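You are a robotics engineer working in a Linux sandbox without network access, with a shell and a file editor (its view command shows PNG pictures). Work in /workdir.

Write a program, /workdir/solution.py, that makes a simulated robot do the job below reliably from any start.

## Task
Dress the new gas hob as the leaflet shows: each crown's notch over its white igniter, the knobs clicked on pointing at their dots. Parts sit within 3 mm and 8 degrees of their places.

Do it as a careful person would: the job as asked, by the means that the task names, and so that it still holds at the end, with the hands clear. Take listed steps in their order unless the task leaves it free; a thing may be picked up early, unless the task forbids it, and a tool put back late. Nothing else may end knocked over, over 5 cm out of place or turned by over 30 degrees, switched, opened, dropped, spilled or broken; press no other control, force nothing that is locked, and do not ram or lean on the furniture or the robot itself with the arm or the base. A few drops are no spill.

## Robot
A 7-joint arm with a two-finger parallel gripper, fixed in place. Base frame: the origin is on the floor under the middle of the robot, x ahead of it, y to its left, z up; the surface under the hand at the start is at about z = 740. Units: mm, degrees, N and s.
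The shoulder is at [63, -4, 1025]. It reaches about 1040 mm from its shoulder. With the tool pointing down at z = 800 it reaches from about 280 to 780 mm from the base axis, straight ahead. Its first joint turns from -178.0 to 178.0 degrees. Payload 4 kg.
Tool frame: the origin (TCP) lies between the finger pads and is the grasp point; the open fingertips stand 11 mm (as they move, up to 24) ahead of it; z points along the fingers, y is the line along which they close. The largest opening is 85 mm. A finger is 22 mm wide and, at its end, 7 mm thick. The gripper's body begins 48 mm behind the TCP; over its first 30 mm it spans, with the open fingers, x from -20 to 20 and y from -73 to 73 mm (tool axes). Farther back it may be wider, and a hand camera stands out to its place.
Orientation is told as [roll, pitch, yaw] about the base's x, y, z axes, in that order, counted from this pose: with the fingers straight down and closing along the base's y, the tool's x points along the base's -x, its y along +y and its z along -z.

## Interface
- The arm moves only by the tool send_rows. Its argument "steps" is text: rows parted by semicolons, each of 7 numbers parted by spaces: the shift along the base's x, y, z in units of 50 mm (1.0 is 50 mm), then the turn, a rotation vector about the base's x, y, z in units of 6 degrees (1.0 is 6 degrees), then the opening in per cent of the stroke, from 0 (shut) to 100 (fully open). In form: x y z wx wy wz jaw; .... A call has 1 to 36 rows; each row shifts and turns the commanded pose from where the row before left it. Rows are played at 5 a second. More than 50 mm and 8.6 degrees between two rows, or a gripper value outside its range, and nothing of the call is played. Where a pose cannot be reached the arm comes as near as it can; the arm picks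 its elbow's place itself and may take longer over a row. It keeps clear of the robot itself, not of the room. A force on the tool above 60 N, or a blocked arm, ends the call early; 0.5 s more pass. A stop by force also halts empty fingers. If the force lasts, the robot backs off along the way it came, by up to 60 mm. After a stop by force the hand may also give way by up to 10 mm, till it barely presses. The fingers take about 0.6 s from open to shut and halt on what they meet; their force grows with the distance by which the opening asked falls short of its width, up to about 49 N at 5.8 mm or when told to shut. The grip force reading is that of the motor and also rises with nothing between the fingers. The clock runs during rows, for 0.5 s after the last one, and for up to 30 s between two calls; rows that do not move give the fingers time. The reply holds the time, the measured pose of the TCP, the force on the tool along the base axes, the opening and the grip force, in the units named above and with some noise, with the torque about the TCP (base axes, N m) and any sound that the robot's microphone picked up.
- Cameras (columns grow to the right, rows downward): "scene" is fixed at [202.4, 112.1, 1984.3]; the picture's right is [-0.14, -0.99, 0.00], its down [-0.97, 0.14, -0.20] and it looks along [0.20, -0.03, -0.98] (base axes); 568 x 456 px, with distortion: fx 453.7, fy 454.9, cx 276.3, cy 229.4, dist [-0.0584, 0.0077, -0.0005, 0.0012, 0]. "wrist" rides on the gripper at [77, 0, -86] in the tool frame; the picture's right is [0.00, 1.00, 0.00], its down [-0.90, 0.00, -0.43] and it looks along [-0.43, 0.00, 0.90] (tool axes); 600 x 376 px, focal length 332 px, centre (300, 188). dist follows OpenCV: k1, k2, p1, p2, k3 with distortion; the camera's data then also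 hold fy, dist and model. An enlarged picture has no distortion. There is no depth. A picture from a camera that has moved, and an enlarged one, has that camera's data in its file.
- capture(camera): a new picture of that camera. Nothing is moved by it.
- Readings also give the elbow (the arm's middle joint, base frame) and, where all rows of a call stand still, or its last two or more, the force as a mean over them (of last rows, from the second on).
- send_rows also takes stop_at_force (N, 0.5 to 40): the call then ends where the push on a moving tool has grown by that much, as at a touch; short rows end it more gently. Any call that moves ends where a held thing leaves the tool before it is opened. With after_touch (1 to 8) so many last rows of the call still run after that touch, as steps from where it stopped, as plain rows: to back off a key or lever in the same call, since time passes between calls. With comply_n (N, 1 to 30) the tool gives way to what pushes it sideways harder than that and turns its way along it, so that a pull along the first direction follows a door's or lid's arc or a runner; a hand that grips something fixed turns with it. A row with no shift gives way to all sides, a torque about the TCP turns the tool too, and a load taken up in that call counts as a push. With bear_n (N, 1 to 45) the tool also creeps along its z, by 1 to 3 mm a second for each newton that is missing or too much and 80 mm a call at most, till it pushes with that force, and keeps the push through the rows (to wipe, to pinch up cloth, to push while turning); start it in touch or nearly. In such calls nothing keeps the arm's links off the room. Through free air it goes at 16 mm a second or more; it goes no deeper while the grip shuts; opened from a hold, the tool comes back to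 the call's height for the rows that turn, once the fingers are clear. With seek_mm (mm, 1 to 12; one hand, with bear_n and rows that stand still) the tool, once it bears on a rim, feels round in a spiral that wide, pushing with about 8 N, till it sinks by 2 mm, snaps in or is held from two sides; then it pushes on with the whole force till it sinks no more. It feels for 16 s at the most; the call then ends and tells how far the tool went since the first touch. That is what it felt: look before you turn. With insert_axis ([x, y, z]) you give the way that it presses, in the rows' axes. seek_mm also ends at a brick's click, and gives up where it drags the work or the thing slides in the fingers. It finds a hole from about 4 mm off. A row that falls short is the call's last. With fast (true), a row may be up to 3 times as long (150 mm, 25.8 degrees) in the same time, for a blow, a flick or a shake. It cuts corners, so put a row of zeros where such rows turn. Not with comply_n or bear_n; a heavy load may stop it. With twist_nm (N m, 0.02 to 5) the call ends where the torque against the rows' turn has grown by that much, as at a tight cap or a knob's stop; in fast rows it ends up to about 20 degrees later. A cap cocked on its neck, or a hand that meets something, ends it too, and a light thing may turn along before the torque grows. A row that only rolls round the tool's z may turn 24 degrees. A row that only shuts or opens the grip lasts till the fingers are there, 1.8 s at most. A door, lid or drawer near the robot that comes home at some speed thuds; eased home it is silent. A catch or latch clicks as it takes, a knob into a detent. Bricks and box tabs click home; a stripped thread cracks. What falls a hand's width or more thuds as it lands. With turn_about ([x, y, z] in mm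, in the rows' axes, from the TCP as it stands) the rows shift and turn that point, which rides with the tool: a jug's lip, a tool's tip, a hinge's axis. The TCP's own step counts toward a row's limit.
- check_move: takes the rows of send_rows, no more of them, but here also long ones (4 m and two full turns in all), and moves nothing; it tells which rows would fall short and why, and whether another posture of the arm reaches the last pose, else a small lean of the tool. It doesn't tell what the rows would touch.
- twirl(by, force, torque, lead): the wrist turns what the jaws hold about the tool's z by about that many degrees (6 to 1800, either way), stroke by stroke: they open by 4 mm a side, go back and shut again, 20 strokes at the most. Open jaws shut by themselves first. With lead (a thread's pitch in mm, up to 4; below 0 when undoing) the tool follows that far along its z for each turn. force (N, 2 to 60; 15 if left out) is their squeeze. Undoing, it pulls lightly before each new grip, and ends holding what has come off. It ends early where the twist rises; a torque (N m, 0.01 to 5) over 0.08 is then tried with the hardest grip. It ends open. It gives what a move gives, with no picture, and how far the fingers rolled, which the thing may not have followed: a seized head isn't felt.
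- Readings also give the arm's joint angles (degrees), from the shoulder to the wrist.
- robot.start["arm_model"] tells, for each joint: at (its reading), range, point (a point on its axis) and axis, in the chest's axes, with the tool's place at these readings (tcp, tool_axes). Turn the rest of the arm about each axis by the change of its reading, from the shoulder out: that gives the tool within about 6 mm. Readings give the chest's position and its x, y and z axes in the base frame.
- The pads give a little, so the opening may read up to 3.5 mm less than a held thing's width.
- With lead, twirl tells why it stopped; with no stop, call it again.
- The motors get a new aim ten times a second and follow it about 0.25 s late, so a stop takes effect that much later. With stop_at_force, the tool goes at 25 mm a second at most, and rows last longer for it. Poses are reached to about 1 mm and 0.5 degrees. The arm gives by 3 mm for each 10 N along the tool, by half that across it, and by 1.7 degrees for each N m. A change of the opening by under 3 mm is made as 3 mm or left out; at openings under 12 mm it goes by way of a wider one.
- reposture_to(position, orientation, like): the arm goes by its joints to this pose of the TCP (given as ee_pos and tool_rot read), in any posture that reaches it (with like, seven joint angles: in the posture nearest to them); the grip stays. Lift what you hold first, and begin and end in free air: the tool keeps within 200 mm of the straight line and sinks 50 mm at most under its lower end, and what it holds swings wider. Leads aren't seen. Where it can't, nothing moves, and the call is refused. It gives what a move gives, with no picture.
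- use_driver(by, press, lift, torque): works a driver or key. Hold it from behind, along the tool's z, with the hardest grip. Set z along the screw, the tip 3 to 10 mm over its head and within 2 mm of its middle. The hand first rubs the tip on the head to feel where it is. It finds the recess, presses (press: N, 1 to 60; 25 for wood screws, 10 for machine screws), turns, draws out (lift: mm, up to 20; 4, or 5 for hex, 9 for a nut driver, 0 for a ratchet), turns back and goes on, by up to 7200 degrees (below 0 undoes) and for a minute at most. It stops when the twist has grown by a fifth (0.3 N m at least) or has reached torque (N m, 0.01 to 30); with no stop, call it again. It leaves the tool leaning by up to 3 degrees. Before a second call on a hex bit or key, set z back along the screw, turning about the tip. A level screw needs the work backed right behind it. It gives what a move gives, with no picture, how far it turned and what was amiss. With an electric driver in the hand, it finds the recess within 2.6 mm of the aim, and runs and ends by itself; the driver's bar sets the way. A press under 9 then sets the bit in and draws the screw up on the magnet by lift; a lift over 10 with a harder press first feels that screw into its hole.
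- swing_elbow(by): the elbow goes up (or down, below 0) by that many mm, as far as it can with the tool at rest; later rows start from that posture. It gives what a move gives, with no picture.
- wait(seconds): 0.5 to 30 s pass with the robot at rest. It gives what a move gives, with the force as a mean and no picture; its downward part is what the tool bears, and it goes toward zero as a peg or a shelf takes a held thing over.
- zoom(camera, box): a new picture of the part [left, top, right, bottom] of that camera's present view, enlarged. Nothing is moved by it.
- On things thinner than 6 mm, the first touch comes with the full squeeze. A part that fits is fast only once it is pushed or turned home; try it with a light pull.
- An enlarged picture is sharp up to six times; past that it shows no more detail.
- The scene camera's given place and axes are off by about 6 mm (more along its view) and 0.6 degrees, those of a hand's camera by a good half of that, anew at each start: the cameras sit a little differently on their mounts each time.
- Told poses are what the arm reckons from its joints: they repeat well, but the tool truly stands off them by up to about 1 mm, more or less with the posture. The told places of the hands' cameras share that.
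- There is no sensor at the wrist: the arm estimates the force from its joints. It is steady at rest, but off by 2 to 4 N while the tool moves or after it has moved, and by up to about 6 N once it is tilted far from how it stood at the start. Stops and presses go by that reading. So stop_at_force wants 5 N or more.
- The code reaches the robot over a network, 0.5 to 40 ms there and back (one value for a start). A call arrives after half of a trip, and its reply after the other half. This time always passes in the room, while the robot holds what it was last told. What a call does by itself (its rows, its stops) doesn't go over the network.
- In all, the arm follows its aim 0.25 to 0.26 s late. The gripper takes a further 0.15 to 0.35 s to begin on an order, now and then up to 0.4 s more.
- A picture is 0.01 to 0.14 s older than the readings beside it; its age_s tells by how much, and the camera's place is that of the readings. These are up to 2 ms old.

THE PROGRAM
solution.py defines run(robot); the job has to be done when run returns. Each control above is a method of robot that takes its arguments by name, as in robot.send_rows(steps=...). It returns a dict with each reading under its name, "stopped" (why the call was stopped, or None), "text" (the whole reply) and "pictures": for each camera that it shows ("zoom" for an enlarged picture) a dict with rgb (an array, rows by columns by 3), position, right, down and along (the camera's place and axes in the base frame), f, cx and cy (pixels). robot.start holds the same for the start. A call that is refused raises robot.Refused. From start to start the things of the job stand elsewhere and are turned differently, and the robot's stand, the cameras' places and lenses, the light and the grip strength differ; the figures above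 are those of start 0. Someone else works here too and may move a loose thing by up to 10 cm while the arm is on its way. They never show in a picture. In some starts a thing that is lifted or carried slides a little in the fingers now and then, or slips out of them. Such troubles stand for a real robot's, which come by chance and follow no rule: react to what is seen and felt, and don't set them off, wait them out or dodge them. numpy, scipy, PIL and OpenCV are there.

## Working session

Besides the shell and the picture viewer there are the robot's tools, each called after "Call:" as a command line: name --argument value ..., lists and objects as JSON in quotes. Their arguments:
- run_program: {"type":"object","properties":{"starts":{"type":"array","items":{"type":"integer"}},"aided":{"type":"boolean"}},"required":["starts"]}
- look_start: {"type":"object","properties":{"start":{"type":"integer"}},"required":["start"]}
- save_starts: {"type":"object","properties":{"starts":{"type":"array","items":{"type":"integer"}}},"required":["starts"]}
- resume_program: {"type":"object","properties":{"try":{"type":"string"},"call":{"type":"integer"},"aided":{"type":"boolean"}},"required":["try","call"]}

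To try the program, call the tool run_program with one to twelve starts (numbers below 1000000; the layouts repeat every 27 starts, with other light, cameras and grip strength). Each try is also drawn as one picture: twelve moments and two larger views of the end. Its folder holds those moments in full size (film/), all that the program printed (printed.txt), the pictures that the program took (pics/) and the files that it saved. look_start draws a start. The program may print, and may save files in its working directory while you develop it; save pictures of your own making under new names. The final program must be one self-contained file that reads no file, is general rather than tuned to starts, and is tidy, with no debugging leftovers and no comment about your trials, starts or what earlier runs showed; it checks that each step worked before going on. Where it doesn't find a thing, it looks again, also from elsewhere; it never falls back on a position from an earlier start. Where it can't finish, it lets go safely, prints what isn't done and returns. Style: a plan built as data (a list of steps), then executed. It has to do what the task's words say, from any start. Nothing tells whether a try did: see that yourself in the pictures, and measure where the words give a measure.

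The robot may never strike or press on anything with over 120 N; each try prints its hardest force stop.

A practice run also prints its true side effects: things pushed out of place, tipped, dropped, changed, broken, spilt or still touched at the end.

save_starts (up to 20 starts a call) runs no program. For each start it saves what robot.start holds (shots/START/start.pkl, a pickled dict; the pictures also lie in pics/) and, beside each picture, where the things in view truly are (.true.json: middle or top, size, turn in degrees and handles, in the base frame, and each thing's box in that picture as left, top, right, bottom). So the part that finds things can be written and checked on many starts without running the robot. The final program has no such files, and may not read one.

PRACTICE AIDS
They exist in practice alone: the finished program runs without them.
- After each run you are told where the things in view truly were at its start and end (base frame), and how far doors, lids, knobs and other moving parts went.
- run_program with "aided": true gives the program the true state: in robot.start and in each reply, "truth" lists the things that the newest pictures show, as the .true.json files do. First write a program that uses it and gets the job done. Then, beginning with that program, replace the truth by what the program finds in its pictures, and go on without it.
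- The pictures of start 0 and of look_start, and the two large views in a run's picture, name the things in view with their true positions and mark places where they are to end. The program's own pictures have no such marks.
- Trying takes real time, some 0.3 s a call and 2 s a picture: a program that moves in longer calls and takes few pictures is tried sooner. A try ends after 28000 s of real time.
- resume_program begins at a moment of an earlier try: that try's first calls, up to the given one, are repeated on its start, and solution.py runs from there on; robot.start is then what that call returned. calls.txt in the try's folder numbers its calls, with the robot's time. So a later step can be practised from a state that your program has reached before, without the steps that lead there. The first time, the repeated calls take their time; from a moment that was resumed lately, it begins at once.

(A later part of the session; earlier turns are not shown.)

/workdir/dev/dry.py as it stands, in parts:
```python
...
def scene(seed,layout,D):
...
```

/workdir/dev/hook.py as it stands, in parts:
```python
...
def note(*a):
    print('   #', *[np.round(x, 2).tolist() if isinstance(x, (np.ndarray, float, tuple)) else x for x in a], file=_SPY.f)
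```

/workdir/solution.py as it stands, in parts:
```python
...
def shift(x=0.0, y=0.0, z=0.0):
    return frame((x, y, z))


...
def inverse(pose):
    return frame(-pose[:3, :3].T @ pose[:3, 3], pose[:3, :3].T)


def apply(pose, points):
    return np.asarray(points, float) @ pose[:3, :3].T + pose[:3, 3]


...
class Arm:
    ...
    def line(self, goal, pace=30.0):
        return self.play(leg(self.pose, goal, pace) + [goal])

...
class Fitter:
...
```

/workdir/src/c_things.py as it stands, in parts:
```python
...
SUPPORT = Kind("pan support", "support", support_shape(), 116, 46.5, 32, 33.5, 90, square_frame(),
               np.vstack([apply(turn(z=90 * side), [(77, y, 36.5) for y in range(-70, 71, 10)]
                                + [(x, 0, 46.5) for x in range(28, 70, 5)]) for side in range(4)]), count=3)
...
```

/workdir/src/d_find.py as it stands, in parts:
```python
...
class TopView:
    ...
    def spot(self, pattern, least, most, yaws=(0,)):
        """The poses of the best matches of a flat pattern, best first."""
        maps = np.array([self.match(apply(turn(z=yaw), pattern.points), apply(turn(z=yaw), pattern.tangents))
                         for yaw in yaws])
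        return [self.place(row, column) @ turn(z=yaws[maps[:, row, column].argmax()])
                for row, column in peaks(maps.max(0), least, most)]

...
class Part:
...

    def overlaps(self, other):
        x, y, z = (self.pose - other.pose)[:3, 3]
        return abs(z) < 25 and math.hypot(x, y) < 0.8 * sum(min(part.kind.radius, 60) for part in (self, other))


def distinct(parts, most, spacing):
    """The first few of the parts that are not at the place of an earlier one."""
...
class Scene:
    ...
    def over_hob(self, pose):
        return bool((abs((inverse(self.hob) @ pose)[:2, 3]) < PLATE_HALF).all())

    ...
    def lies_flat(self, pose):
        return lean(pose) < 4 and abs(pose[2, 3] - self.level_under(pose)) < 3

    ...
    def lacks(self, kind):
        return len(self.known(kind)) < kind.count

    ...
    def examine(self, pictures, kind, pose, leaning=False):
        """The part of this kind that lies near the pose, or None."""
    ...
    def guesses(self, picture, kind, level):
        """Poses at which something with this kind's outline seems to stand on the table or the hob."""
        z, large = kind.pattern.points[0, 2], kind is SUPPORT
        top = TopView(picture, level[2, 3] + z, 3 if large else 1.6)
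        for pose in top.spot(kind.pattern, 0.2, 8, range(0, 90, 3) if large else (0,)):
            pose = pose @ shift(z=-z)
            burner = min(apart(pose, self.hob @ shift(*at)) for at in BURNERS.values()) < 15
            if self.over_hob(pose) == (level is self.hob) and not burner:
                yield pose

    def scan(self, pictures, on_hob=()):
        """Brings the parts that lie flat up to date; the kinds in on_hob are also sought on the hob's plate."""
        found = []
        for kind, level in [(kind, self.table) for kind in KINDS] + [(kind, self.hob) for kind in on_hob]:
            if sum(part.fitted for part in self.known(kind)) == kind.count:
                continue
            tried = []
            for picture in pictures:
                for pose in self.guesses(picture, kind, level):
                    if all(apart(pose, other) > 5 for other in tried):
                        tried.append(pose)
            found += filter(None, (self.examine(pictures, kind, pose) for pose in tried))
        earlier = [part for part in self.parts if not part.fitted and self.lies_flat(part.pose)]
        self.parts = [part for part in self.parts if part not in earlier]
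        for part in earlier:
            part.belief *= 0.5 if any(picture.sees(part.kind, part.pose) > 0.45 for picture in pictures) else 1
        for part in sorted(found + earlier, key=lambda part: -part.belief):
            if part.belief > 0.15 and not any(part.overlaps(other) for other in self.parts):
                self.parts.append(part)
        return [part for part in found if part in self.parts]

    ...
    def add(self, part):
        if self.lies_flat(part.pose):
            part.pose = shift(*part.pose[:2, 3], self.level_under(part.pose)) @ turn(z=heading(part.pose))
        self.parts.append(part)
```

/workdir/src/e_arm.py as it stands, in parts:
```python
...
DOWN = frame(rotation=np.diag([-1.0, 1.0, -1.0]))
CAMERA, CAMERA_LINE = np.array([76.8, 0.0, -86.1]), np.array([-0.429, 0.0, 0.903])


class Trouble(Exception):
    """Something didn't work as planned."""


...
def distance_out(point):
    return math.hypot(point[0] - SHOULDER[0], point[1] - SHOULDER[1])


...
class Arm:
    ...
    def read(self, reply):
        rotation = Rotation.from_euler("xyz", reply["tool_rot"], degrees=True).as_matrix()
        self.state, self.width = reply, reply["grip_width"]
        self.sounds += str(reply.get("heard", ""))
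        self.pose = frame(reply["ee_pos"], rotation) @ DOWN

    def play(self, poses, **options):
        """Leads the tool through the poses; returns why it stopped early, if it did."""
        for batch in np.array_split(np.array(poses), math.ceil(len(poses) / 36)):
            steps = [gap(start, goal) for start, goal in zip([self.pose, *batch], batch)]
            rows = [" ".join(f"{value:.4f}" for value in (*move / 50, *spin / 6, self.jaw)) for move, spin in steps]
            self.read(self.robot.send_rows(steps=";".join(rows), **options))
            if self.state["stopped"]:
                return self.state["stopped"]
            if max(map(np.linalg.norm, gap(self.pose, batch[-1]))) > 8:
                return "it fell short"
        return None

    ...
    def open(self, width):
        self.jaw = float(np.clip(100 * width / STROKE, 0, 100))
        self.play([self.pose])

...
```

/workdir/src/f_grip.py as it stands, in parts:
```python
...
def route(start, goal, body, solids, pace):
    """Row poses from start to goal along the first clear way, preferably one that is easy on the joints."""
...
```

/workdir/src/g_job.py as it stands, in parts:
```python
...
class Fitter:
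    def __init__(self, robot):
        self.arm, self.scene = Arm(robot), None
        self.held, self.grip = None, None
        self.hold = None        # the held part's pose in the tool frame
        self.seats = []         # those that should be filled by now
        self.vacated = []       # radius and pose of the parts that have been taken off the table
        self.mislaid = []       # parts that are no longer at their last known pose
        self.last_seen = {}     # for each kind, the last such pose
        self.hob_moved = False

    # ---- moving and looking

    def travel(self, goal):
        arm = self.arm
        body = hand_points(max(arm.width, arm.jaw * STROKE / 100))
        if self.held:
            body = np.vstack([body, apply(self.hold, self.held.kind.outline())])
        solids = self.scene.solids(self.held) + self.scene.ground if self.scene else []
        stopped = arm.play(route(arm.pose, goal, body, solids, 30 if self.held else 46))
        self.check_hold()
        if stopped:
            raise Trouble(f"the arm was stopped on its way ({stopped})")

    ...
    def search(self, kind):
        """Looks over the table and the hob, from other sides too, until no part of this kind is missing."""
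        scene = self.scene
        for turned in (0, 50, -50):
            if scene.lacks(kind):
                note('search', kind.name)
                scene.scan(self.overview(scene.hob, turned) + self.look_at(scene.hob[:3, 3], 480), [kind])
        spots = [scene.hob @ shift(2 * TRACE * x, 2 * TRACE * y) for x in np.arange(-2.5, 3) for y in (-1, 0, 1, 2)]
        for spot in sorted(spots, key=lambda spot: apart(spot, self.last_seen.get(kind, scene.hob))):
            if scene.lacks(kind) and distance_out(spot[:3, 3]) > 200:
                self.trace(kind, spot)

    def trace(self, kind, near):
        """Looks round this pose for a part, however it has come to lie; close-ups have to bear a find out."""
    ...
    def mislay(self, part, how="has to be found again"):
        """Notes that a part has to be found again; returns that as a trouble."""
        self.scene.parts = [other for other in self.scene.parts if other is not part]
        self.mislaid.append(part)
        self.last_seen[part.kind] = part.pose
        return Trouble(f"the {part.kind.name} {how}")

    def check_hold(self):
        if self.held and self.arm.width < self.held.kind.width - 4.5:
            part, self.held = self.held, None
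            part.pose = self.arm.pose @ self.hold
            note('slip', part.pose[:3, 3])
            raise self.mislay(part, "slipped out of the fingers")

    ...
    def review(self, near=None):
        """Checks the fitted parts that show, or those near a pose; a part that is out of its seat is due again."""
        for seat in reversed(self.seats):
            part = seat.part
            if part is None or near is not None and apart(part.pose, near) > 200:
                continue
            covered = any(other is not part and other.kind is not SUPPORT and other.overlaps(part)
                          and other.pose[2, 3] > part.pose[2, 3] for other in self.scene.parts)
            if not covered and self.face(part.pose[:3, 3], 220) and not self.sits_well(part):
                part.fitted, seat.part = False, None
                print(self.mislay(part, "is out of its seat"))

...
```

```bash
cd /workdir; awk '$1>=790 && $1<=900 || /#/' runs/025_start37/trace.txt | awk '/^79[0-9] /{f=1} f{print} /^900 /{exit}' | cut -c1-190 | head -150
```

```text
790 1663.1 send 8 {'stop_at_force': 8} [676.4, 366.3, 798.2] [0.0, 16.0, -178.8] F [1.1, -2.4, 0.5] w 26.3 q [49, 63, 36, 58, -29, 53, -17]  
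791 1664.4 send 1  [676.3, 366.4, 798.6] [0.0, 16.0, -178.8] F [1.6, -2.9, -0.5] w 6.7 q [49, 63, 36, 58, -29, 53, -18]  {'mean force': [1.54, -2.87, 0.02]}
   # gripped 6.7 [[-0.05, -0.31, -0.68], [0.0, -0.0, 0.03]]
792 1666.2 send 6  [676.2, 366.4, 848.5] [-0.4, 15.8, -178.9] F [2.1, -1.6, -5.6] w 6.7 q [48, 59, 37, 56, -28, 59, -18]  
793 1670.7 send 19  [446.5, 179.4, 890.3] [0.2, 16.4, -179.9] F [1.6, -2.9, 2.1] w 20.4 q [65, 23, 45, 120, -19, 29, -9]  
   # INJ pan support [0.26, 46.72, 48.56]
794 1671.8 send 1  [446.5, 179.4, 890.5] [0.1, 16.4, -179.9] F [1.5, -2.9, 2.3] w 0.0 q [65, 23, 45, 120, -19, 29, -9]  {'mean force': [1.58, -2.95, 2.17]}
   # slip [487.46, 179.36, 833.52]
   # TROUBLE the pan support slipped out of the fingers
795 1673.6 send 6  [446.1, 179.4, 930.5] [0.1, 16.4, -179.9] F [1.0, -0.5, -0.3] w 0.0 q [71, 19, 51, 117, -14, 36, -13]  
796 1676.4 send 11  [511.6, 134.9, 1091.0] [0.0, 10.1, 117.7] F [1.6, -1.1, 0.0] w 85.1 q [62, 31, 69, 75, -20, 88, -60]  
797 1680.2 repo 1  [511.5, 134.7, 1090.9] [0.1, 10.0, 117.5] F [2.0, -1.5, 2.2] w 85.1 q [23, 21, 1, 73, 10, 85, -86]  
798 capture 347
799 1683.6 send 14  [535.1, 198.9, 1090.9] [0.0, 10.2, -157.1] F [1.3, -1.0, 1.4] w 85.1 q [12, 22, -17, 73, 7, 76, -5]  
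800 capture 348
801 1687.0 send 14  [471.1, 227.5, 1090.6] [-0.4, 10.3, -72.5] F [0.7, -1.6, -0.3] w 85.1 q [0, 25, -37, 72, 5, 85, 74]  
802 1689.4 repo 1  [471.3, 227.2, 1090.3] [-0.5, 10.0, -72.7] F [0.8, -2.7, -1.9] w 85.1 q [22, 21, 0, 73, -10, 86, 86]  
803 capture 349
   # suspect pan support [486.25, 179.16, 816.37] 0.13 0.83
804 1725.0 send 25  [499.8, 153.2, 1046.4] [0.2, 10.4, 117.9] F [-1.0, 0.3, 2.0] w 85.1 q [47, 23, 32, 81, -2, 77, -79]  
805 1727.1 repo 1  [499.7, 153.1, 1046.1] [0.1, 10.3, 117.9] F [1.1, -2.1, 0.2] w 85.1 q [26, 21, 1, 81, 10, 78, -90]  
806 capture 350
807 zoom 351
808 1730.6 send 14  [513.7, 190.8, 1046.8] [0.2, 10.2, -157.3] F [1.5, -1.7, 0.5] w 85.1 q [11, 19, -17, 85, 7, 67, -6]  
809 capture 352
810 zoom 353
811 1734.1 send 14  [477.1, 207.3, 1045.6] [-0.3, 10.2, -72.0] F [0.5, -0.6, -0.8] w 85.1 q [-4, 26, -38, 80, 6, 77, 77]  
812 1736.5 repo 1  [476.7, 207.8, 1045.4] [-0.5, 10.4, -71.9] F [-0.2, -1.4, -1.2] w 85.1 q [18, 22, -2, 80, -10, 78, 90]  
813 capture 354
814 zoom 355
   # traced pan support [486.21, 179.12, 816.61] 0.17 0.15 0.9
815 1740.9 send 15  [329.5, 90.6, 906.5] [0.1, 14.8, -161.2] F [0.4, -0.7, 0.0] w 85.1 q [24, 0, 5, 140, 0, 26, 1]  
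816 capture 356
817 zoom 357
   #    mark 1.1
   #    hob_in [-0.21, 0.32, 0.1, -0.04] 0.51 509
   # REVIEWED knob 0.1 -0.12 0.17 0.13 0.92 
818 1742.7 send 5  [331.0, 173.4, 906.2] [-0.1, 15.3, -147.7] F [-0.9, -1.2, 2.9] w 85.1 q [30, 5, -2, 135, 0, 25, 0]  
819 capture 358
820 zoom 359
   #    mark 1.1
   #    hob_in [0.03, 0.29, 0.13, -0.06] 0.41 524
   # REVIEWED knob 0.13 -0.16 0.14 0.01 0.91 
821 1744.4 send 5  [331.5, 256.4, 907.3] [0.2, 15.0, -136.7] F [0.7, -1.2, 0.6] w 85.1 q [38, 11, -6, 126, 3, 28, -3]  
822 capture 360
823 zoom 361
   #    mark 1.1
   #    hob_in [-0.19, 0.23, 0.12, 0.01] 0.38 517
   # REVIEWED knob 0.37 0.08 0.19 0.15 0.91 
824 1747.1 send 10  [455.0, 0.8, 907.7] [-0.3, 25.3, -179.9] F [0.9, 0.0, 0.6] w 85.1 q [4, 10, 5, 133, -8, 12, 9]  
825 capture 362
826 zoom 363
   #    hob_in [-0.23, -0.33, -0.12, -0.03] 0.5 594
   # REVIEWED medium cap 0.7 -0.48 0.1 0.0 0.95 
827 1749.3 send 7  [457.8, 167.8, 909.0] [0.1, 25.2, -157.1] F [0.9, -0.7, 1.6] w 85.1 q [24, 14, 2, 127, -2, 14, 2]  
828 capture 364
829 zoom 365
   #    hob_in [0.04, -0.05, 0.08, 0.0] 0.4 831
   # REVIEWED small cap 0.54 0.32 0.1 0.0 0.78 
830 1751.4 send 7  [462.1, 337.0, 907.5] [0.0, 25.3, -140.3] F [2.3, -2.1, 1.8] w 85.1 q [40, 24, 0, 111, 0, 20, 0]  
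831 capture 366
832 zoom 367
   #    hob_in [-0.14, 0.62, -0.02, -0.04] 0.4 245
   # REVIEWED large cap 1.2 0.04 0.13 0.0 0.8 
   # search pan support
833 1754.4 send 11  [489.4, 470.1, 1215.5] [0.2, 35.9, -132.0] F [1.6, -1.0, 0.8] w 85.1 q [46, 20, -3, 62, 1, 62, 0]  
834 capture 368
835 1757.2 send 11  [608.1, 142.9, 1211.2] [-0.5, 38.3, -165.5] F [0.8, -1.8, 1.3] w 85.1 q [21, 8, 8, 80, -3, 54, 2]  
836 capture 369
837 1760.5 send 13  [485.9, -236.0, 1229.5] [0.0, 24.8, 151.0] F [-0.7, -2.0, 0.8] w 85.1 q [-6, 7, 28, 72, -5, 78, 4]  
838 capture 370
839 1763.9 send 14  [413.6, 167.4, 1154.5] [-0.1, 25.4, -154.6] F [2.7, -1.8, 0.8] w 85.1 q [27, -8, 2, 99, 0, 63, 0]  
840 capture 371
   # search pan support
841 1770.7 send 13  [595.7, 374.5, 1193.6] [-0.1, 44.1, -82.4] F [1.8, 0.0, 0.0] w 85.1 q [15, 42, -2, 33, -42, 95, 74]  
842 capture 372
843 1773.5 send 11  [682.4, 53.8, 1210.9] [0.0, 38.0, -115.3] F [1.0, -1.5, -0.4] w 85.1 q [-10, 37, 7, 36, -42, 97, 71]  
844 capture 373
845 1776.6 send 12  [483.0, -260.1, 1230.5] [0.0, 25.3, -158.8] F [0.8, -1.1, -1.1] w 85.1 q [-32, 18, 23, 57, -32, 98, 68]  
846 capture 374
847 1780.1 send 14  [413.8, 167.5, 1153.2] [0.0, 25.0, -155.2] F [1.1, -1.6, 0.5] w 85.1 q [12, -7, -11, 98, -2, 64, 2]  
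848 capture 375
   # search pan support
849 1786.8 send 14  [384.4, 567.2, 1193.8] [0.3, 44.5, 177.8] F [1.3, -2.6, -1.8] w 85.1 q [75, 43, -15, 33, 55, 98, -76]  
850 capture 376
851 1789.9 send 12  [628.4, 259.3, 1212.4] [-0.7, 38.1, 144.8] F [-1.2, -1.2, -0.9] w 85.1 q [38, 37, -12, 36, 45, 97, -72]  
852 capture 377
853 1793.8 send 16  [505.0, -221.6, 1230.8] [-0.2, 25.0, 100.7] F [1.3, -2.1, -0.1] w 85.1 q [-15, 18, -4, 56, 24, 95, -63]  
854 capture 378
855 1797.8 send 17  [414.4, 166.9, 1154.2] [0.2, 24.7, -154.8] F [-0.8, -2.3, -0.5] w 85.1 q [1, -7, -20, 98, -4, 64, 4]  
856 capture 379
857 1804.8 send 16  [454.2, 20.6, 1090.9] [-0.2, 10.4, 105.5] F [-0.2, -0.3, 0.6] w 85.1 q [-6, 11, -20, 87, 14, 82, -91]  
858 capture 380
859 1808.3 send 14  [491.0, 78.8, 1090.9] [-0.2, 10.0, -169.7] F [0.4, -0.7, 1.3] w 85.1 q [-15, 12, -31, 87, 7, 72, -7]  
860 1810.5 repo 1  [491.2, 79.1, 1090.5] [-0.3, 10.0, -169.7] F [0.5, -2.4, 0.2] w 85.1 q [9, 10, -1, 88, 0, 72, 0]  
861 capture 381
862 1813.9 send 14  [436.4, 119.3, 1092.0] [0.1, 10.1, -84.7] F [3.0, 1.0, 0.5] w 85.1 q [0, 11, -12, 87, -8, 81, 85]  
863 capture 382
   # suspect pan support [486.21, 179.06, 816.36] 0.34 0.84
864 1849.1 send 23  [499.6, 153.4, 1045.6] [-0.1, 10.2, 118.1] F [-1.5, -1.1, 0.8] w 85.1 q [30, 21, 6, 81, 8, 77, -88]  
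865 capture 383
866 zoom 384
867 1852.6 send 14  [514.0, 191.0, 1046.1] [-0.1, 9.9, -157.3] F [1.9, -2.2, -0.7] w 85.1 q [14, 19, -12, 84, 4, 67, -4]  
868 capture 385
869 zoom 386
870 1856.1 send 14  [477.7, 206.6, 1046.0] [-0.1, 10.4, -72.4] F [1.1, -1.9, -0.3] w 85.1 q [-1, 25, -31, 80, 2, 77, 79]  
871 1858.1 repo 1  [477.8, 206.6, 1046.3] [0.1, 10.5, -72.2] F [0.0, -1.3, 1.4] w 85.1 q [18, 22, -2, 81, -10, 78, 90]  
872 capture 387
873 zoom 388
   # traced pan support [486.13, 179.15, 816.68] -89.84 0.16 0.91
874 1864.0 send 23  [474.6, 251.9, 1091.7] [-0.3, 10.2, 132.3] F [-0.7, -2.6, -0.6] w 85.1 q [54, 23, 26, 71, 0, 85, -77]  
875 capture 389
876 1867.5 send 14  [482.2, 319.8, 1092.3] [0.0, 9.8, -143.0] F [0.7, -2.4, 1.1] w 85.1 q [40, 23, 6, 70, -2, 78, 2]  
877 capture 390
878 1870.9 send 14  [413.6, 333.0, 1091.4] [0.0, 10.4, -57.5] F [1.5, -2.1, 0.4] w 85.1 q [29, 24, -13, 70, -5, 86, 82]  
879 capture 391
   # suspect pan support [486.0, 179.07, 815.94] 0.08 0.81
880 1906.9 send 27  [499.7, 152.8, 1044.9] [-0.2, 10.0, 118.1] F [-0.1, -1.9, -1.1] w 85.1 q [44, 22, 27, 82, 0, 76, -80]  
881 capture 392
882 zoom 393
883 1910.4 send 14  [512.7, 190.7, 1046.4] [0.1, 10.2, -157.6] F [1.4, -3.3, 0.3] w 85.1 q [28, 18, 7, 86, -2, 66, 2]  
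884 capture 394
885 zoom 395
886 1913.8 send 14  [477.1, 207.1, 1044.9] [0.1, 10.0, -72.0] F [2.3, -2.1, 0.0] w 85.1 q [13, 22, -9, 81, -7, 77, 88]  
887 capture 396
888 zoom 397
   # traced pan support [486.19, 179.13, 816.59] -89.84 0.17 0.9
889 1920.9 send 27  [671.0, 20.2, 1047.4] [-0.1, 10.0, 101.6] F [0.7, -0.6, -1.3] w 85.1 q [19, 45, 36, 43, -15, 94, -73]  
890 1923.2 repo 1  [670.8, 20.6, 1047.6] [0.0, 9.9, 101.8] F [0.9, 0.0, 1.4] w 85.1 q [7, 44, 1, 42, 9, 93, -84]  
891 capture 398
892 1926.6 send 14  [711.8, 74.6, 1047.3] [-0.2, 10.0, -173.8] F [2.5, -1.3, 1.0] w 85.1 q [0, 44, -18, 42, 13, 85, -6]  
893 capture 399
894 1930.0 send 14  [659.3, 120.9, 1047.5] [0.2, 10.2, -88.3] F [0.5, -1.1, -0.2] w 85.1 q [-6, 48, -38, 41, 18, 94, 72]  
895 1932.5 repo 1  [659.2, 120.5, 1046.8] [0.3, 10.3, -88.1] F [1.3, -0.2, 0.3] w 85.1 q [6, 44, 0, 43, -10, 93, 85]  
896 capture 400
   # suspect pan support [486.44, 179.02, 817.02] 0.27 0.9
897 1967.7 send 23  [499.9, 153.9, 1047.6] [-0.1, 10.1, 117.8] F [1.5, -1.6, 1.1] w 85.1 q [50, 23, 38, 82, -4, 77, -77]  
898 1970.1 repo 1  [499.8, 154.3, 1048.0] [-0.1, 10.3, 117.9] F [0.4, -0.8, -0.4] w 85.1 q [28, 21, 2, 81, 10, 78, -89]  
899 capture 401
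900 zoom 402
```

```bash
cd /workdir; grep -n -B4 -A3 '^1083 ' runs/025_start37/trace.txt | cut -c1-330; grep -n -B4 -A3 '^303 ' runs/025_start29/trace.txt | cut -c1-330
```

```text
1491-1080 2944.9 send 8 {'stop_at_force': 8} [610.5, 603.4, 797.1] [0.1, 24.4, -156.5] F [0.4, -0.1, 0.8] w 26.3 q [53, 71, 4, 34, 10, 54, -33]  
1492-1081 2946.0 send 1  [610.4, 603.6, 797.4] [0.1, 24.4, -156.3] F [0.3, -0.2, 2.6] w 6.7 q [53, 71, 4, 34, 10, 54, -33]  {'mean force': [0.11, -0.12, 1.8]}
1493-   # gripped 6.7 [[-0.27, 0.02, -0.29], [-0.08, 0.4, 0.23]]
1494-1082 2947.8 send 6  [608.7, 601.8, 839.2] [0.6, 23.7, -156.2] F [0.8, -1.9, -5.6] w 6.7 q [53, 69, 4, 30, 9, 60, -32]  
1495:1083 2954.3 send 29  [444.9, 181.8, 877.5] [-0.1, 25.0, 179.8] F [1.0, -2.3, -1.1] w 6.7 q [53, 20, 22, 128, 26, 14, -58]  
1496-   # TROUBLE the arm was stopped on its way (it fell short)
1497-1084 2956.0 send 6  [444.3, 181.8, 916.4] [-0.3, 24.9, 179.8] F [-0.1, 0.7, -6.2] w 6.7 q [51, 14, 19, 125, 23, 22, -54]  
1498-   # aside ([388.0, 609.0, 741.0], 0, 24)
438-301 700.4 send 1  [347.1, -243.8, 804.0] [-0.6, 69.9, -89.3] F [-2.4, 1.6, 1.4] w 45.6 q [90, -97, 102, 67, 28, 106, 111]  {'mean force': [-2.45, 1.59, 1.47]}
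439-   # gripped 45.6 [[0.43, 0.64, -0.1], [0.1, -0.2, 0.21]]
440-302 702.1 send 6  [347.0, -243.6, 854.3] [-0.6, 69.9, -89.3] F [-2.0, 2.3, -2.1] w 45.6 q [89, -93, 99, 70, 25, 108, 107]  
441-   # aside ([347.0, 192.0, 802.0], 48, 63)
442:303 708.2 send 23  [397.6, 115.5, 854.4] [4.7, -34.0, -105.9] F [-1.5, 1.6, 0.7] w 45.6 q [175, -76, 92, 104, 67, 117, -24]  {'out of reach, approached as far as the arm can': 'row 15 (row 15: joint 1, 6 at its end (1 is at the shoulder); short by 18.0 mm and 5.0 degrees)'}
443-   # TROUBLE the arm was stopped on its way (it fell short)
444-304 709.9 send 6  [398.3, 115.8, 894.7] [4.7, -34.0, -106.0] F [-2.8, 0.7, 0.7] w 45.6 q [175, -64, 99, 102, 60, 111, -17]  
445-   # aside ([347.0, -232.0, 802.0], 48, 63)
```

```bash
cd /workdir; ls runs/025_start37 | head -20; grep -n '^1083\b' runs/025_start37/calls.txt | cut -c1-1500; grep -n 'TROUBLE' runs/025_start37/trace.txt | tail -12 | cut -c1-150; awk '/^1070 /{f=1} f{print} /^1092 /{exit}' runs/025_start37/trace.txt | cut -c1-200
```

```text
calls.txt
film
film.png
log.pkl
pics
printed.txt
solution.py
trace.txt
1083:1083 2964.2 s send_rows
614:   # TROUBLE the bezel slipped out of the fingers
698:   # TROUBLE the bezel slipped out of the fingers
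841:   # TROUBLE the knob slipped out of the fingers
1102:   # TROUBLE the pan support slipped out of the fingers
1178:   # TROUBLE the pan support slipped out of the fingers
1496:   # TROUBLE the arm was stopped on its way (it fell short)
1755:   # TROUBLE the arm was stopped on its way (it fell short)
2014:   # TROUBLE the arm was stopped on its way (it fell short)
2274:   # TROUBLE the arm was stopped on its way (it fell short)
2535:   # TROUBLE the arm was stopped on its way (it fell short)
2794:   # TROUBLE the arm was stopped on its way (it fell short)
3053:   # TROUBLE the arm was stopped on its way (it fell short)
1070 2878.2 send 7  [767.6, -382.3, 1029.3] [0.0, 41.3, -174.3] F [1.7, 0.0, -1.0] w 85.1 q [-48, 55, -30, 41, -3, 55, 43]  
1071 capture 469
1072 2915.6 send 34  [739.6, 604.1, 987.3] [0.2, 57.0, -138.3] F [0.7, -2.0, -0.9] w 85.1 q [40, 57, -3, 52, 8, 15, -6]  
1073 capture 470
   # choose pan support [650.27, 621.26, 740.7] 23.88 180 24 True 34.35
1074 2939.1 send 8  [628.8, 598.5, 930.5] [-0.2, 25.5, -133.4] F [-0.1, -1.5, -0.1] w 85.1 q [45, 64, -7, 26, 7, 65, -1]  
1075 capture 471
   # choose pan support [650.08, 621.55, 740.7] 23.88 180 24 True 34.39
1076 2941.1 send 6  [609.9, 604.4, 860.8] [-0.2, 24.0, -156.1] F [-1.3, -2.1, -0.3] w 26.3 q [52, 68, 3, 28, 9, 62, -30]  
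1077 capture 472
1078 zoom 473
   # pick sight [650.15, 621.35, 741.67] 23.89 0.89
1079 2942.7 send 5  [610.0, 603.5, 826.1] [-0.2, 24.0, -156.1] F [0.4, -2.1, -0.9] w 26.3 q [52, 70, 3, 32, 9, 58, -31]  
1080 2944.9 send 8 {'stop_at_force': 8} [610.5, 603.4, 797.1] [0.1, 24.4, -156.5] F [0.4, -0.1, 0.8] w 26.3 q [53, 71, 4, 34, 10, 54, -33]  
1081 2946.0 send 1  [610.4, 603.6, 797.4] [0.1, 24.4, -156.3] F [0.3, -0.2, 2.6] w 6.7 q [53, 71, 4, 34, 10, 54, -33]  {'mean force': [0.11, -0.12, 1.8]}
   # gripped 6.7 [[-0.27, 0.02, -0.29], [-0.08, 0.4, 0.23]]
1082 2947.8 send 6  [608.7, 601.8, 839.2] [0.6, 23.7, -156.2] F [0.8, -1.9, -5.6] w 6.7 q [53, 69, 4, 30, 9, 60, -32]  
1083 2954.3 send 29  [444.9, 181.8, 877.5] [-0.1, 25.0, 179.8] F [1.0, -2.3, -1.1] w 6.7 q [53, 20, 22, 128, 26, 14, -58]  
   # TROUBLE the arm was stopped on its way (it fell short)
1084 2956.0 send 6  [444.3, 181.8, 916.4] [-0.3, 24.9, 179.8] F [-0.1, 0.7, -6.2] w 6.7 q [51, 14, 19, 125, 23, 22, -54]  
   # aside ([388.0, 609.0, 741.0], 0, 24)
1085 2961.9 send 25  [372.8, 567.3, 818.7] [0.0, 24.4, -111.6] F [-1.4, -0.8, -6.5] w 6.7 q [50, 46, -16, 89, 20, 22, -7]  
1086 2964.2 send 10 {'stop_at_force': 8} [372.7, 568.1, 796.8] [0.0, 25.2, -111.5] F [-0.1, -0.3, -2.5] w 6.7 q [51, 48, -14, 91, 20, 18, -7] stopped in row 9: the force on the tool changed by as much
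1087 2965.5 send 1  [372.8, 568.4, 797.1] [0.2, 24.7, -111.4] F [0.8, -3.6, 1.8] w 19.6 q [51, 48, -14, 90, 20, 19, -7]  {'mean force': [0.73, -2.58, 0.23]}
1088 2967.4 send 7  [372.1, 567.8, 861.6] [0.2, 24.7, -111.4] F [0.3, -1.7, 0.0] w 19.6 q [49, 43, -18, 88, 18, 27, -5]  
   # search pan support
1089 2970.4 send 12  [489.7, 469.2, 1215.4] [0.0, 35.8, -132.3] F [-0.4, -1.1, 0.9] w 85.1 q [37, 21, -18, 61, 10, 63, -5]  
1090 capture 474
1091 2973.3 send 11  [606.5, 144.1, 1211.1] [-0.2, 38.4, -165.3] F [-1.4, -2.8, -0.8] w 84.8 q [10, 8, -6, 80, 1, 54, -1]  
1092 capture 475
```

```bash
cd /workdir; python - <<'E'
import re
def sub(f,a,b):
    s=open(f).read(); assert s.count(a)==1,(f,a,s.count(a)); open(f,'w').write(s.replace(a,b))
sub('src/d_find.py','''    def overlaps(self, other):
        x, y, z = (self.pose - other.pose)[:3, 3]
''','''    def overlaps(self, other):
        """Whether the two take up the same place; a pan support has room for fitted parts under it."""
        if (self.fitted or other.fitted) and (self.kind is SUPPORT) != (other.kind is SUPPORT):
            return False
        x, y, z = (self.pose - other.pose)[:3, 3]
''')
sub('src/d_find.py','''            if self.over_hob(pose) == (level is self.hob) and not burner:
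''','''            if self.over_hob(pose) == (level is self.hob) and (large or not burner):
''')
sub('src/d_find.py','''        found = []
        for kind, level in [(kind, self.table)''','''        earlier = [part for part in self.parts if not part.fitted and self.lies_flat(part.pose)]
        found = [self.examine(pictures, part.kind, part.pose) for part in earlier if self.over_hob(part.pose)]
        for kind, level in [(kind, self.table)''')
sub('src/d_find.py','''            found += filter(None, (self.examine(pictures, kind, pose) for pose in tried))
        earlier = [part for part in self.parts if not part.fitted and self.lies_flat(part.pose)]
''','''            found += [self.examine(pictures, kind, pose) for pose in tried]
        found = list(filter(None, found))
''')
sub('src/e_arm.py','''class Trouble(Exception):''','''FELL_SHORT = "it ended off its aim"


class Trouble(Exception):''')
sub('src/e_arm.py','''np.array([-0.429, 0.0, 0.903])


FELL''','''np.array([-0.429, 0.0, 0.903])
FELL''')
sub('src/e_arm.py','return "it fell short"','return FELL_SHORT')
sub('src/g_job.py','''        stopped = arm.play(route(arm.pose, goal, body, solids, 30 if self.held else 46))
        self.check_hold()
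        if stopped:
''','''        for _ in range(2):
            stopped = arm.play(route(arm.pose, goal, body, solids, 30 if self.held else 46))
            self.check_hold()
            if stopped != FELL_SHORT:
                break
        if stopped:
''')
sub('src/g_job.py','''            if scene.lacks(kind) and distance_out(spot[:3, 3]) > 200:
                self.trace(kind, spot)
''','''            if scene.lacks(kind) and kind not in self.given_up and distance_out(spot[:3, 3]) > 200:
                self.trace(kind, spot)
        if scene.lacks(kind):
            self.given_up.add(kind)
''')
sub('src/g_job.py','''        self.hob_moved = False

    # ---- moving''','''        self.given_up = set()   # kinds for which the whole worktop has been combed in vain since then
        self.hob_moved = False

    # ---- moving''')
sub('src/g_job.py','''        self.last_seen[part.kind] = part.pose
''','''        self.last_seen[part.kind] = part.pose
        self.given_up.discard(part.kind)
''')
sub('src/g_job.py','''            covered = any(other is not part and other.kind is not SUPPORT and other.overlaps(part)
                          and other.pose[2, 3] > part.pose[2, 3] for other in self.scene.parts)
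''','''            covered = any(other.overlaps(part) and other.pose[2, 3] > part.pose[2, 3] for other in self.scene.parts)
''')
E
cat mk.sh; grep -n "def review" -A14 src/g_job.py
```

```text
cd /workdir; cat src/*.py dev/hook.py > solution.py; python -c "import solution"
443:    def review(self, near=None):
444-        """Checks the fitted parts that show, or those near a pose; a part that is out of its seat is due again."""
445-        for seat in reversed(self.seats):
446-            part = seat.part
447-            if part is None or near is not None and apart(part.pose, near) > 200:
448-                continue
449-            covered = any(other.overlaps(part) and other.pose[2, 3] > part.pose[2, 3] for other in self.scene.parts)
450-            if not covered and self.face(part.pose[:3, 3], 220) and not self.sits_well(part):
451-                part.fitted, seat.part = False, None
452-                print(self.mislay(part, "is out of its seat"))
453-
454-    def recover(self):
455-        """Frees the hand, finds the mislaid parts, and checks what they may have fallen on."""
456-        if self.held:
457-            self.put_aside()
```

```bash
cd /workdir; cat > dev/exp_seatdrop.py <<'E'

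import random as _random
_align = Fitter.align
def _inject(self, landing, mouth):
    if getattr(self, '_budget', 0):
        self._budget -= 1
        arm = self.arm
        if _random.random() < 0.5:
            _align(self, landing, mouth)
        arm.open(min(85, self.held.kind.width + 14))
        note('INJ', self.held.kind.name, apply(inverse(self.scene.hob), (arm.pose @ self.hold)[:3, 3]))
        arm.line(shift(z=45) @ arm.pose)
        arm.open(0)
        self.check_hold()
    return _align(self, landing, mouth)
Fitter.align = _inject
_persist = Fitter.persist
def _p(self, action, arguments):
    self._budget = _random.random() < 0.6
    return _persist(self, action, arguments)
Fitter.persist = _p
ATTEMPTS = 4
E
cat src/*.py dev/hook.py dev/exp_seatdrop.py > solution.py; python -c "import solution"
```

```text
(no output)
```

Call:
run_program --starts '[30,32,35]' --aided true

```text
start 30: the program ran to its end; ended at 1085 s after 700 calls; force stops 0; side effects: none; picture: runs/026_start30/film.png
truly, at the start (base frame, mm): large burner crown middle [362.0, -351.0, 749.0], turned -94.0 degrees; small burner crown middle [492.0, -376.0, 749.0], turned -41.0 degrees; medium burner crown middle [284.0, -476.0, 749.0], turned -2.0 degrees; large burner cap middle [529.0, -509.0, 747.0], turned -16.0 degrees; small burner cap middle [351.0, -601.0, 747.0], turned -134.0 degrees; medium burner cap middle [404.0, -508.0, 747.0], turned 43.0 degrees; brass knob bezel middle [671.0, 6.0, 744.0], turned -82.0 degrees; brass knob bezel middle [664.0, -64.0, 744.0], turned -81.0 degrees; brass knob bezel middle [668.0, -430.0, 744.0], turned 161.0 degrees; pan support middle [375.0, 427.0, 763.0], turned -163.0 degrees; pan support middle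 [658.0, 435.0, 763.0], turned -138.0 degrees; pan support middle [693.0, 207.0, 763.0], turned 85.0 degrees; hob knob middle [676.0, -174.0, 752.0], turned -83.0 degrees; hob knob middle [693.0, -310.0, 752.0], turned -67.0 degrees; hob knob middle [670.0, -526.0, 752.0], turned -19.0 degrees; gas hob middle [440.0, -20.0, 772.0], turned -90.0 degrees
truly, at the end (base frame, mm): large burner crown middle [487.0, 158.0, 794.0], turned -90.0 degrees; medium burner crown middle [486.0, -199.0, 794.0], turned -90.0 degrees; large burner cap middle [487.0, 159.0, 805.0], turned 75.0 degrees; small burner cap middle [486.0, -20.0, 805.0], turned -74.0 degrees; medium burner cap middle [486.0, -198.0, 805.0], turned 73.0 degrees; brass knob bezel middle [341.0, 65.0, 788.0], turned -111.0 degrees; brass knob bezel middle [341.0, -20.0, 788.0], turned -82.0 degrees; brass knob bezel middle [340.0, -106.0, 788.0], turned 150.0 degrees; pan support middle [487.0, -199.0, 807.0], turned -180.0 degrees; pan support middle [487.0, -20.0, 807.0], turned -180.0 degrees; pan support middle [487.0, 158.0, 807.0], turned 90.0 degrees; hob knob middle [340.0, 65.0, 805.0], turned -91.0 degrees; hob knob middle [340.0, -20.0, 805.0], turned -90.0 degrees; hob knob middle [340.0, -105.0, 805.0], turned -91.0 degrees; gas hob middle [441.0, -20.0, 772.0], turned -90.0 degrees
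the bezel slipped out of the fingers; trying again
the knob slipped out of the fingers; trying again
the knob slipped out of the fingers; trying again
the pan support slipped out of the fingers; trying again
the pan support slipped out of the fingers; trying again
the pan support slipped out of the fingers; trying again
The hob is dressed.

start 32: the program ran to its end; ended at 1550 s after 837 calls; force stops 0; side effects: none; picture: runs/026_start32/film.png
truly, at the start (base frame, mm): large burner crown middle [443.0, -366.0, 749.0], turned -42.0 degrees; small burner crown middle [567.0, -374.0, 749.0], turned 85.0 degrees; medium burner crown middle [343.0, -323.0, 749.0], turned 75.0 degrees; large burner cap middle [330.0, -484.0, 747.0], turned -20.0 degrees; small burner cap middle [659.0, -490.0, 747.0], turned -3.0 degrees; medium burner cap middle [455.0, -468.0, 747.0], turned 142.0 degrees; brass knob bezel middle [688.0, 50.0, 744.0], turned -4.0 degrees; brass knob bezel middle [709.0, -49.0, 744.0], turned -104.0 degrees; brass knob bezel middle [638.0, -220.0, 744.0], turned -180.0 degrees; pan support middle [393.0, 474.0, 763.0], turned -38.0 degrees; pan support middle [672.0, 461.0, 763.0], turned -146.0 degrees; pan support middle [734.0, 210.0, 763.0], turned -90.0 degrees; hob knob middle [654.0, -139.0, 752.0], turned -92.0 degrees; hob knob middle [638.0, -293.0, 752.0], turned 71.0 degrees; hob knob middle [775.0, -491.0, 752.0], turned 21.0 degrees; gas hob middle [441.0, 30.0, 772.0], turned -90.0 degrees
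truly, at the end (base frame, mm): large burner crown middle [487.0, 208.0, 794.0], turned -90.0 degrees; medium burner crown middle [487.0, -148.0, 794.0], turned -90.0 degrees; large burner cap middle [486.0, 208.0, 805.0], turned 70.0 degrees; small burner cap middle [487.0, 30.0, 805.0], turned 27.0 degrees; medium burner cap middle [487.0, -149.0, 805.0], turned -123.0 degrees; brass knob bezel middle [340.0, 115.0, 788.0], turned 13.0 degrees; brass knob bezel middle [340.0, -55.0, 788.0], turned 25.0 degrees; brass knob bezel middle [341.0, 30.0, 788.0], turned -147.0 degrees; pan support middle [487.0, 208.0, 807.0], turned -90.0 degrees; pan support middle [487.0, 30.0, 807.0], turned -180.0 degrees; pan support middle [487.0, -148.0, 807.0], turned -90.0 degrees; hob knob middle [340.0, 115.0, 805.0], turned -89.0 degrees; hob knob middle [340.0, 30.0, 805.0], turned -88.0 degrees; hob knob middle [340.0, -55.0, 805.0], turned -90.0 degrees; gas hob middle [441.0, 30.0, 772.0], turned -90.0 degrees
the large crown slipped out of the fingers; trying again
the medium crown slipped out of the fingers; trying again
the small cap slipped out of the fingers; trying again
the medium cap slipped out of the fingers; trying again
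the bezel slipped out of the fingers; trying again
the bezel slipped out of the fingers; trying again
the bezel slipped out of the fingers; trying again
the knob slipped out of the fingers; trying again
the knob slipped out of the fingers; trying again
the pan support slipped out of the fingers; trying again
The hob is dressed.

start 35: the program ran to its end; ended at 2049 s after 709 calls; force stops 0; side effects: none; picture: runs/026_start35/film.png
truly, at the start (base frame, mm): large burner crown middle [522.0, -325.0, 749.0], turned 77.0 degrees; small burner crown middle [612.0, -366.0, 749.0], turned 58.0 degrees; medium burner crown middle [380.0, -317.0, 749.0], turned 63.0 degrees; large burner cap middle [576.0, -487.0, 747.0], turned -17.0 degrees; small burner cap middle [779.0, -485.0, 747.0], turned -16.0 degrees; medium burner cap middle [391.0, -416.0, 747.0], turned -178.0 degrees; brass knob bezel middle [708.0, 58.0, 744.0], turned -144.0 degrees; brass knob bezel middle [696.0, -24.0, 744.0], turned -90.0 degrees; brass knob bezel middle [681.0, -117.0, 744.0], turned -108.0 degrees; pan support middle [434.0, 487.0, 763.0], turned 107.0 degrees; pan support middle [690.0, 448.0, 763.0], turned 177.0 degrees; pan support middle [833.0, 234.0, 763.0], turned -90.0 degrees; hob knob middle [671.0, -195.0, 752.0], turned 97.0 degrees; hob knob middle [685.0, -259.0, 752.0], turned -14.0 degrees; hob knob middle [679.0, -388.0, 752.0], turned -98.0 degrees
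truly, at the end (base frame, mm): large burner crown middle [537.0, 208.0, 794.0], turned -90.0 degrees; medium burner crown middle [537.0, -149.0, 794.0], turned -91.0 degrees; large burner cap middle [538.0, 208.0, 805.0], turned 39.0 degrees; small burner cap middle [536.0, 30.0, 805.0], turned 73.0 degrees; medium burner cap middle [537.0, -149.0, 805.0], turned -147.0 degrees; brass knob bezel middle [708.0, 58.0, 744.0], turned -144.0 degrees; brass knob bezel middle [696.0, -24.0, 744.0], turned -90.0 degrees; brass knob bezel middle [681.0, -117.0, 744.0], turned -108.0 degrees; pan support middle [434.0, 487.0, 763.0], turned 107.0 degrees; pan support middle [690.0, 448.0, 763.0], turned 177.0 degrees; pan support middle [833.0, 234.0, 763.0], turned -90.0 degrees; hob knob middle [671.0, -195.0, 752.0], turned 97.0 degrees; hob knob middle [685.0, -259.0, 752.0], turned -14.0 degrees; hob knob middle [679.0, -388.0, 752.0], turned -98.0 degrees; gas hob middle [490.0, 30.0, 772.0], turned -90.0 degrees
the large crown slipped out of the fingers; trying again
the small crown slipped out of the fingers; trying again
the medium crown slipped out of the fingers; trying again
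the medium cap slipped out of the fingers; trying again
the medium crown is out of its seat
no medium crown is to be seen; trying again
no medium crown is to be seen; trying again
no medium crown is to be seen; trying again
Stopped: a step hasn't worked in 4 attempts. Not done:
- set the medium crown on its burner, notch over the igniter
- lay the medium cap on its crown
- lay a bezel round the left spindle
- lay a bezel round the middle spindle
- lay a bezel round the right spindle
- click a knob onto the left spindle, pointing at its dot
- click a knob onto the middle spindle, pointing at its dot
- click a knob onto the right spindle, pointing at its dot
- stand a pan support over the large burner
- stand a pan support over the small burner
- stand a pan support over the medium burner
- check the finished hob
```

```bash
cd /workdir; python dev/rep.py 026 | cut -c1-170 | head -120; awk '/INJ medium cap/{f=1} f{print; n++} n>60{exit}' runs/026_start35/trace.txt | grep '#' | cut -c1-170
```

```text
== 026_start30
   # INJ bezel [85.14, -99.72, 28.85] @call 211
   # slip [339.91, -104.45, 857.5] @call 213
   # TROUBLE the bezel slipped out of the fingers @call 213
   # traced bezel [340.63, -105.07, 788.08] 14.58 1.45 0.91 @call 230
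   # INJ knob [0.95, -100.07, 26.11] @call 309
   # slip [340.68, -20.9, 855.07] @call 311
   # TROUBLE the knob slipped out of the fingers @call 311
   # traced knob [340.38, -19.84, 806.36] -92.15 0.35 1.21 @call 329
   # REVIEWED bezel 0.19 -0.75 1.78 0.0 0.9 
   # INJ knob [84.95, -100.45, 42.24] @call 389
   # slip [339.56, -105.36, 871.09] @call 391
   # TROUBLE the knob slipped out of the fingers @call 391
   # traced knob [340.34, -104.93, 806.13] -87.82 0.66 1.19 @call 408
   # INJ pan support [-178.76, 46.75, 28.31] @call 471
   # slip [486.55, 158.97, 857.25] @call 473
   # TROUBLE the pan support slipped out of the fingers @call 473
   # traced pan support [486.45, 158.1, 815.8] 90.18 0.14 0.9 @call 489
   # INJ pan support [0.06, 47.21, 12.28] @call 536
   # slip [487.13, -19.76, 841.3] @call 538
   # TROUBLE the pan support slipped out of the fingers @call 538
   # traced pan support [485.68, -19.78, 816.04] -0.09 0.21 0.9 @call 554
   # INJ pan support [178.83, 46.3, 12.02] @call 614
   # slip [486.53, -198.13, 841.41] @call 616
   # TROUBLE the pan support slipped out of the fingers @call 616
   # traced pan support [485.94, -198.09, 816.34] -0.16 0.24 0.87 @call 636
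   # REVIEWED medium cap 0.26 -1.48 0.03 0.0 0.85 
   # REVIEWED large cap 1.1 -1.39 0.07 0.0 0.87 
   placed 15 lowered 15 slides 0 tilts 0 0 0 0 0 0 0 0 8 0 0 8 0 24P 0 1 0 0 8 8 0 16 calls 700
== 026_start32
   # INJ large crown [-177.45, 46.15, 15.52] @call 39
   # slip [486.17, 207.42, 844.39] @call 41
   # TROUBLE the large crown slipped out of the fingers @call 41
   # traced large crown [485.96, 208.16, 799.85] -90.4 0.32 1.14 @call 61
   # INJ medium crown [179.15, 45.03, 15.0] @call 125
   # slip [485.33, -148.58, 844.01] @call 127
   # TROUBLE the medium crown slipped out of the fingers @call 127
   # traced medium crown [486.24, -147.61, 799.96] -90.03 0.58 1.12 @call 143
   # INJ small cap [-0.01, 46.09, 42.32] @call 201
   # slip [486.39, 29.85, 871.11] @call 203
   # TROUBLE the small cap slipped out of the fingers @call 203
   # traced small cap [486.52, 30.66, 807.05] -29.98 3.13 0.9 @call 219
   # INJ medium cap [177.83, 45.36, 42.11] @call 258
   # slip [486.06, -146.68, 870.62] @call 260
   # TROUBLE the medium cap slipped out of the fingers @call 260
   # traced medium cap [486.01, -149.11, 806.56] -30.1 2.07 0.9 @call 280
   # INJ bezel [-84.47, -99.89, 28.93] @call 317
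   # slip [340.56, 114.81, 858.06] @call 319
   # TROUBLE the bezel slipped out of the fingers @call 319
   # traced bezel [340.08, 114.59, 788.9] -14.8 0.92 0.92 @call 336
   # INJ bezel [0.35, -99.57, 28.8] @call 375
   # slip [340.38, 29.9, 857.65] @call 377
   # TROUBLE the bezel slipped out of the fingers @call 377
   # traced bezel [339.79, 29.88, 788.62] -29.71 2.0 0.9 @call 394
   # INJ bezel [85.14, -100.21, 27.97] @call 433
   # slip [339.82, -54.6, 857.03] @call 435
   # TROUBLE the bezel slipped out of the fingers @call 435
   # traced bezel [339.63, -55.21, 788.53] -134.76 1.97 0.88 @call 451
   # INJ knob [-85.69, -100.58, 42.89] @call 499
   # slip [339.78, 116.12, 872.12] @call 501
   # TROUBLE the knob slipped out of the fingers @call 501
   # traced knob [339.9, 115.24, 807.2] -90.21 0.53 1.19 @call 517
   # INJ knob [85.0, -100.33, 25.9] @call 632
   # slip [339.63, -54.25, 854.86] @call 634
   # TROUBLE the knob slipped out of the fingers @call 634
   # traced knob [339.87, -54.98, 806.88] -87.99 0.8 1.17 @call 651
   # INJ pan support [-0.35, 47.08, 29.21] @call 723
   # slip [487.39, 31.01, 857.81] @call 725
   # TROUBLE the pan support slipped out of the fingers @call 725
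   # traced pan support [486.71, 29.91, 816.42] 0.05 0.12 0.87 @call 741
   placed 15 lowered 15 slides 0 tilts 0 0 0 0 0 0 16 3 0 2 0 0 0 0 0 0 0 1 0 32P 0 1 0 8 8 0 calls 837
== 026_start35
   # INJ large crown [-177.98, 46.22, 31.28] @call 32
   # slip [535.71, 208.6, 860.49] @call 34
   # TROUBLE the large crown slipped out of the fingers @call 34
   # traced large crown [535.33, 208.6, 798.72] -89.97 0.51 1.12 @call 54
   # INJ small crown [0.3, 47.03, 14.98] @call 93
   # slip [536.15, 29.41, 844.31] @call 95
   # TROUBLE the small crown slipped out of the fingers @call 95
   # traced small crown [536.02, 30.41, 798.24] -89.76 1.13 1.14 @call 114
   # INJ medium crown [178.63, 46.58, 31.95] @call 154
   # slip [535.5, -148.11, 860.27] @call 156
   # TROUBLE the medium crown slipped out of the fingers @call 156
   # traced medium crown [535.42, -148.04, 798.77] -92.36 0.5 1.11 @call 174
   # INJ medium cap [177.89, 46.41, 41.84] @call 254
   # slip [535.44, -147.48, 870.36] @call 256
   # TROUBLE the medium cap slipped out of the fingers @call 256
   # REVIEWED medium crown 1.43 4.1 0.66 0.02 0.26 
   # REVIEWED medium crown 1.7 4.31 0.27 0.0 0.25 
   # REVIEWED medium crown 1.47 4.0 0.92 0.01 0.25 
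   # search medium crown @call 281
   # search medium crown @call 290
   # search medium crown @call 299
   # TROUBLE no medium crown is to be seen @call 655
   # search medium crown @call 656
   # search medium crown @call 665
   # search medium crown @call 673
   # TROUBLE no medium crown is to be seen @call 681
   # search medium crown @call 682
   # search medium crown @call 691
   # search medium crown @call 699
   # TROUBLE no medium crown is to be seen @call 707
   placed 5 lowered 5 slides 1 tilts 0 0 0 8 0 0 8 32 0 calls 709
   # INJ medium cap [177.89, 46.41, 41.84]
   # slip [535.44, -147.48, 870.36]
   # TROUBLE the medium cap slipped out of the fingers
   #    hob_in [0.04, -0.05, -0.12, 0.01] 0.48 822
   # REVIEWED small cap 0.37 -0.53 0.05 0.0 0.93 
   #    hob_in [0.28, -0.3, 0.25, -0.02] 0.54 677
   # REVIEWED medium crown 1.43 4.1 0.66 0.02 0.26 
   #    hob_in [-0.04, 0.03, 0.14, 0.0] 0.52 784
   # REVIEWED medium crown 1.7 4.31 0.27 0.0 0.25 
   #    hob_in [-0.07, -0.35, 0.11, 0.01] 0.55 485
   # REVIEWED medium crown 1.47 4.0 0.92 0.01 0.25 
   #    hob_in [0.24, -0.16, 0.01, 0.0] 0.44 1035
   # REVIEWED small cap 0.29 -0.66 0.06 0.0 0.95 
   # search medium crown
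   # search medium crown
   # search medium crown
```

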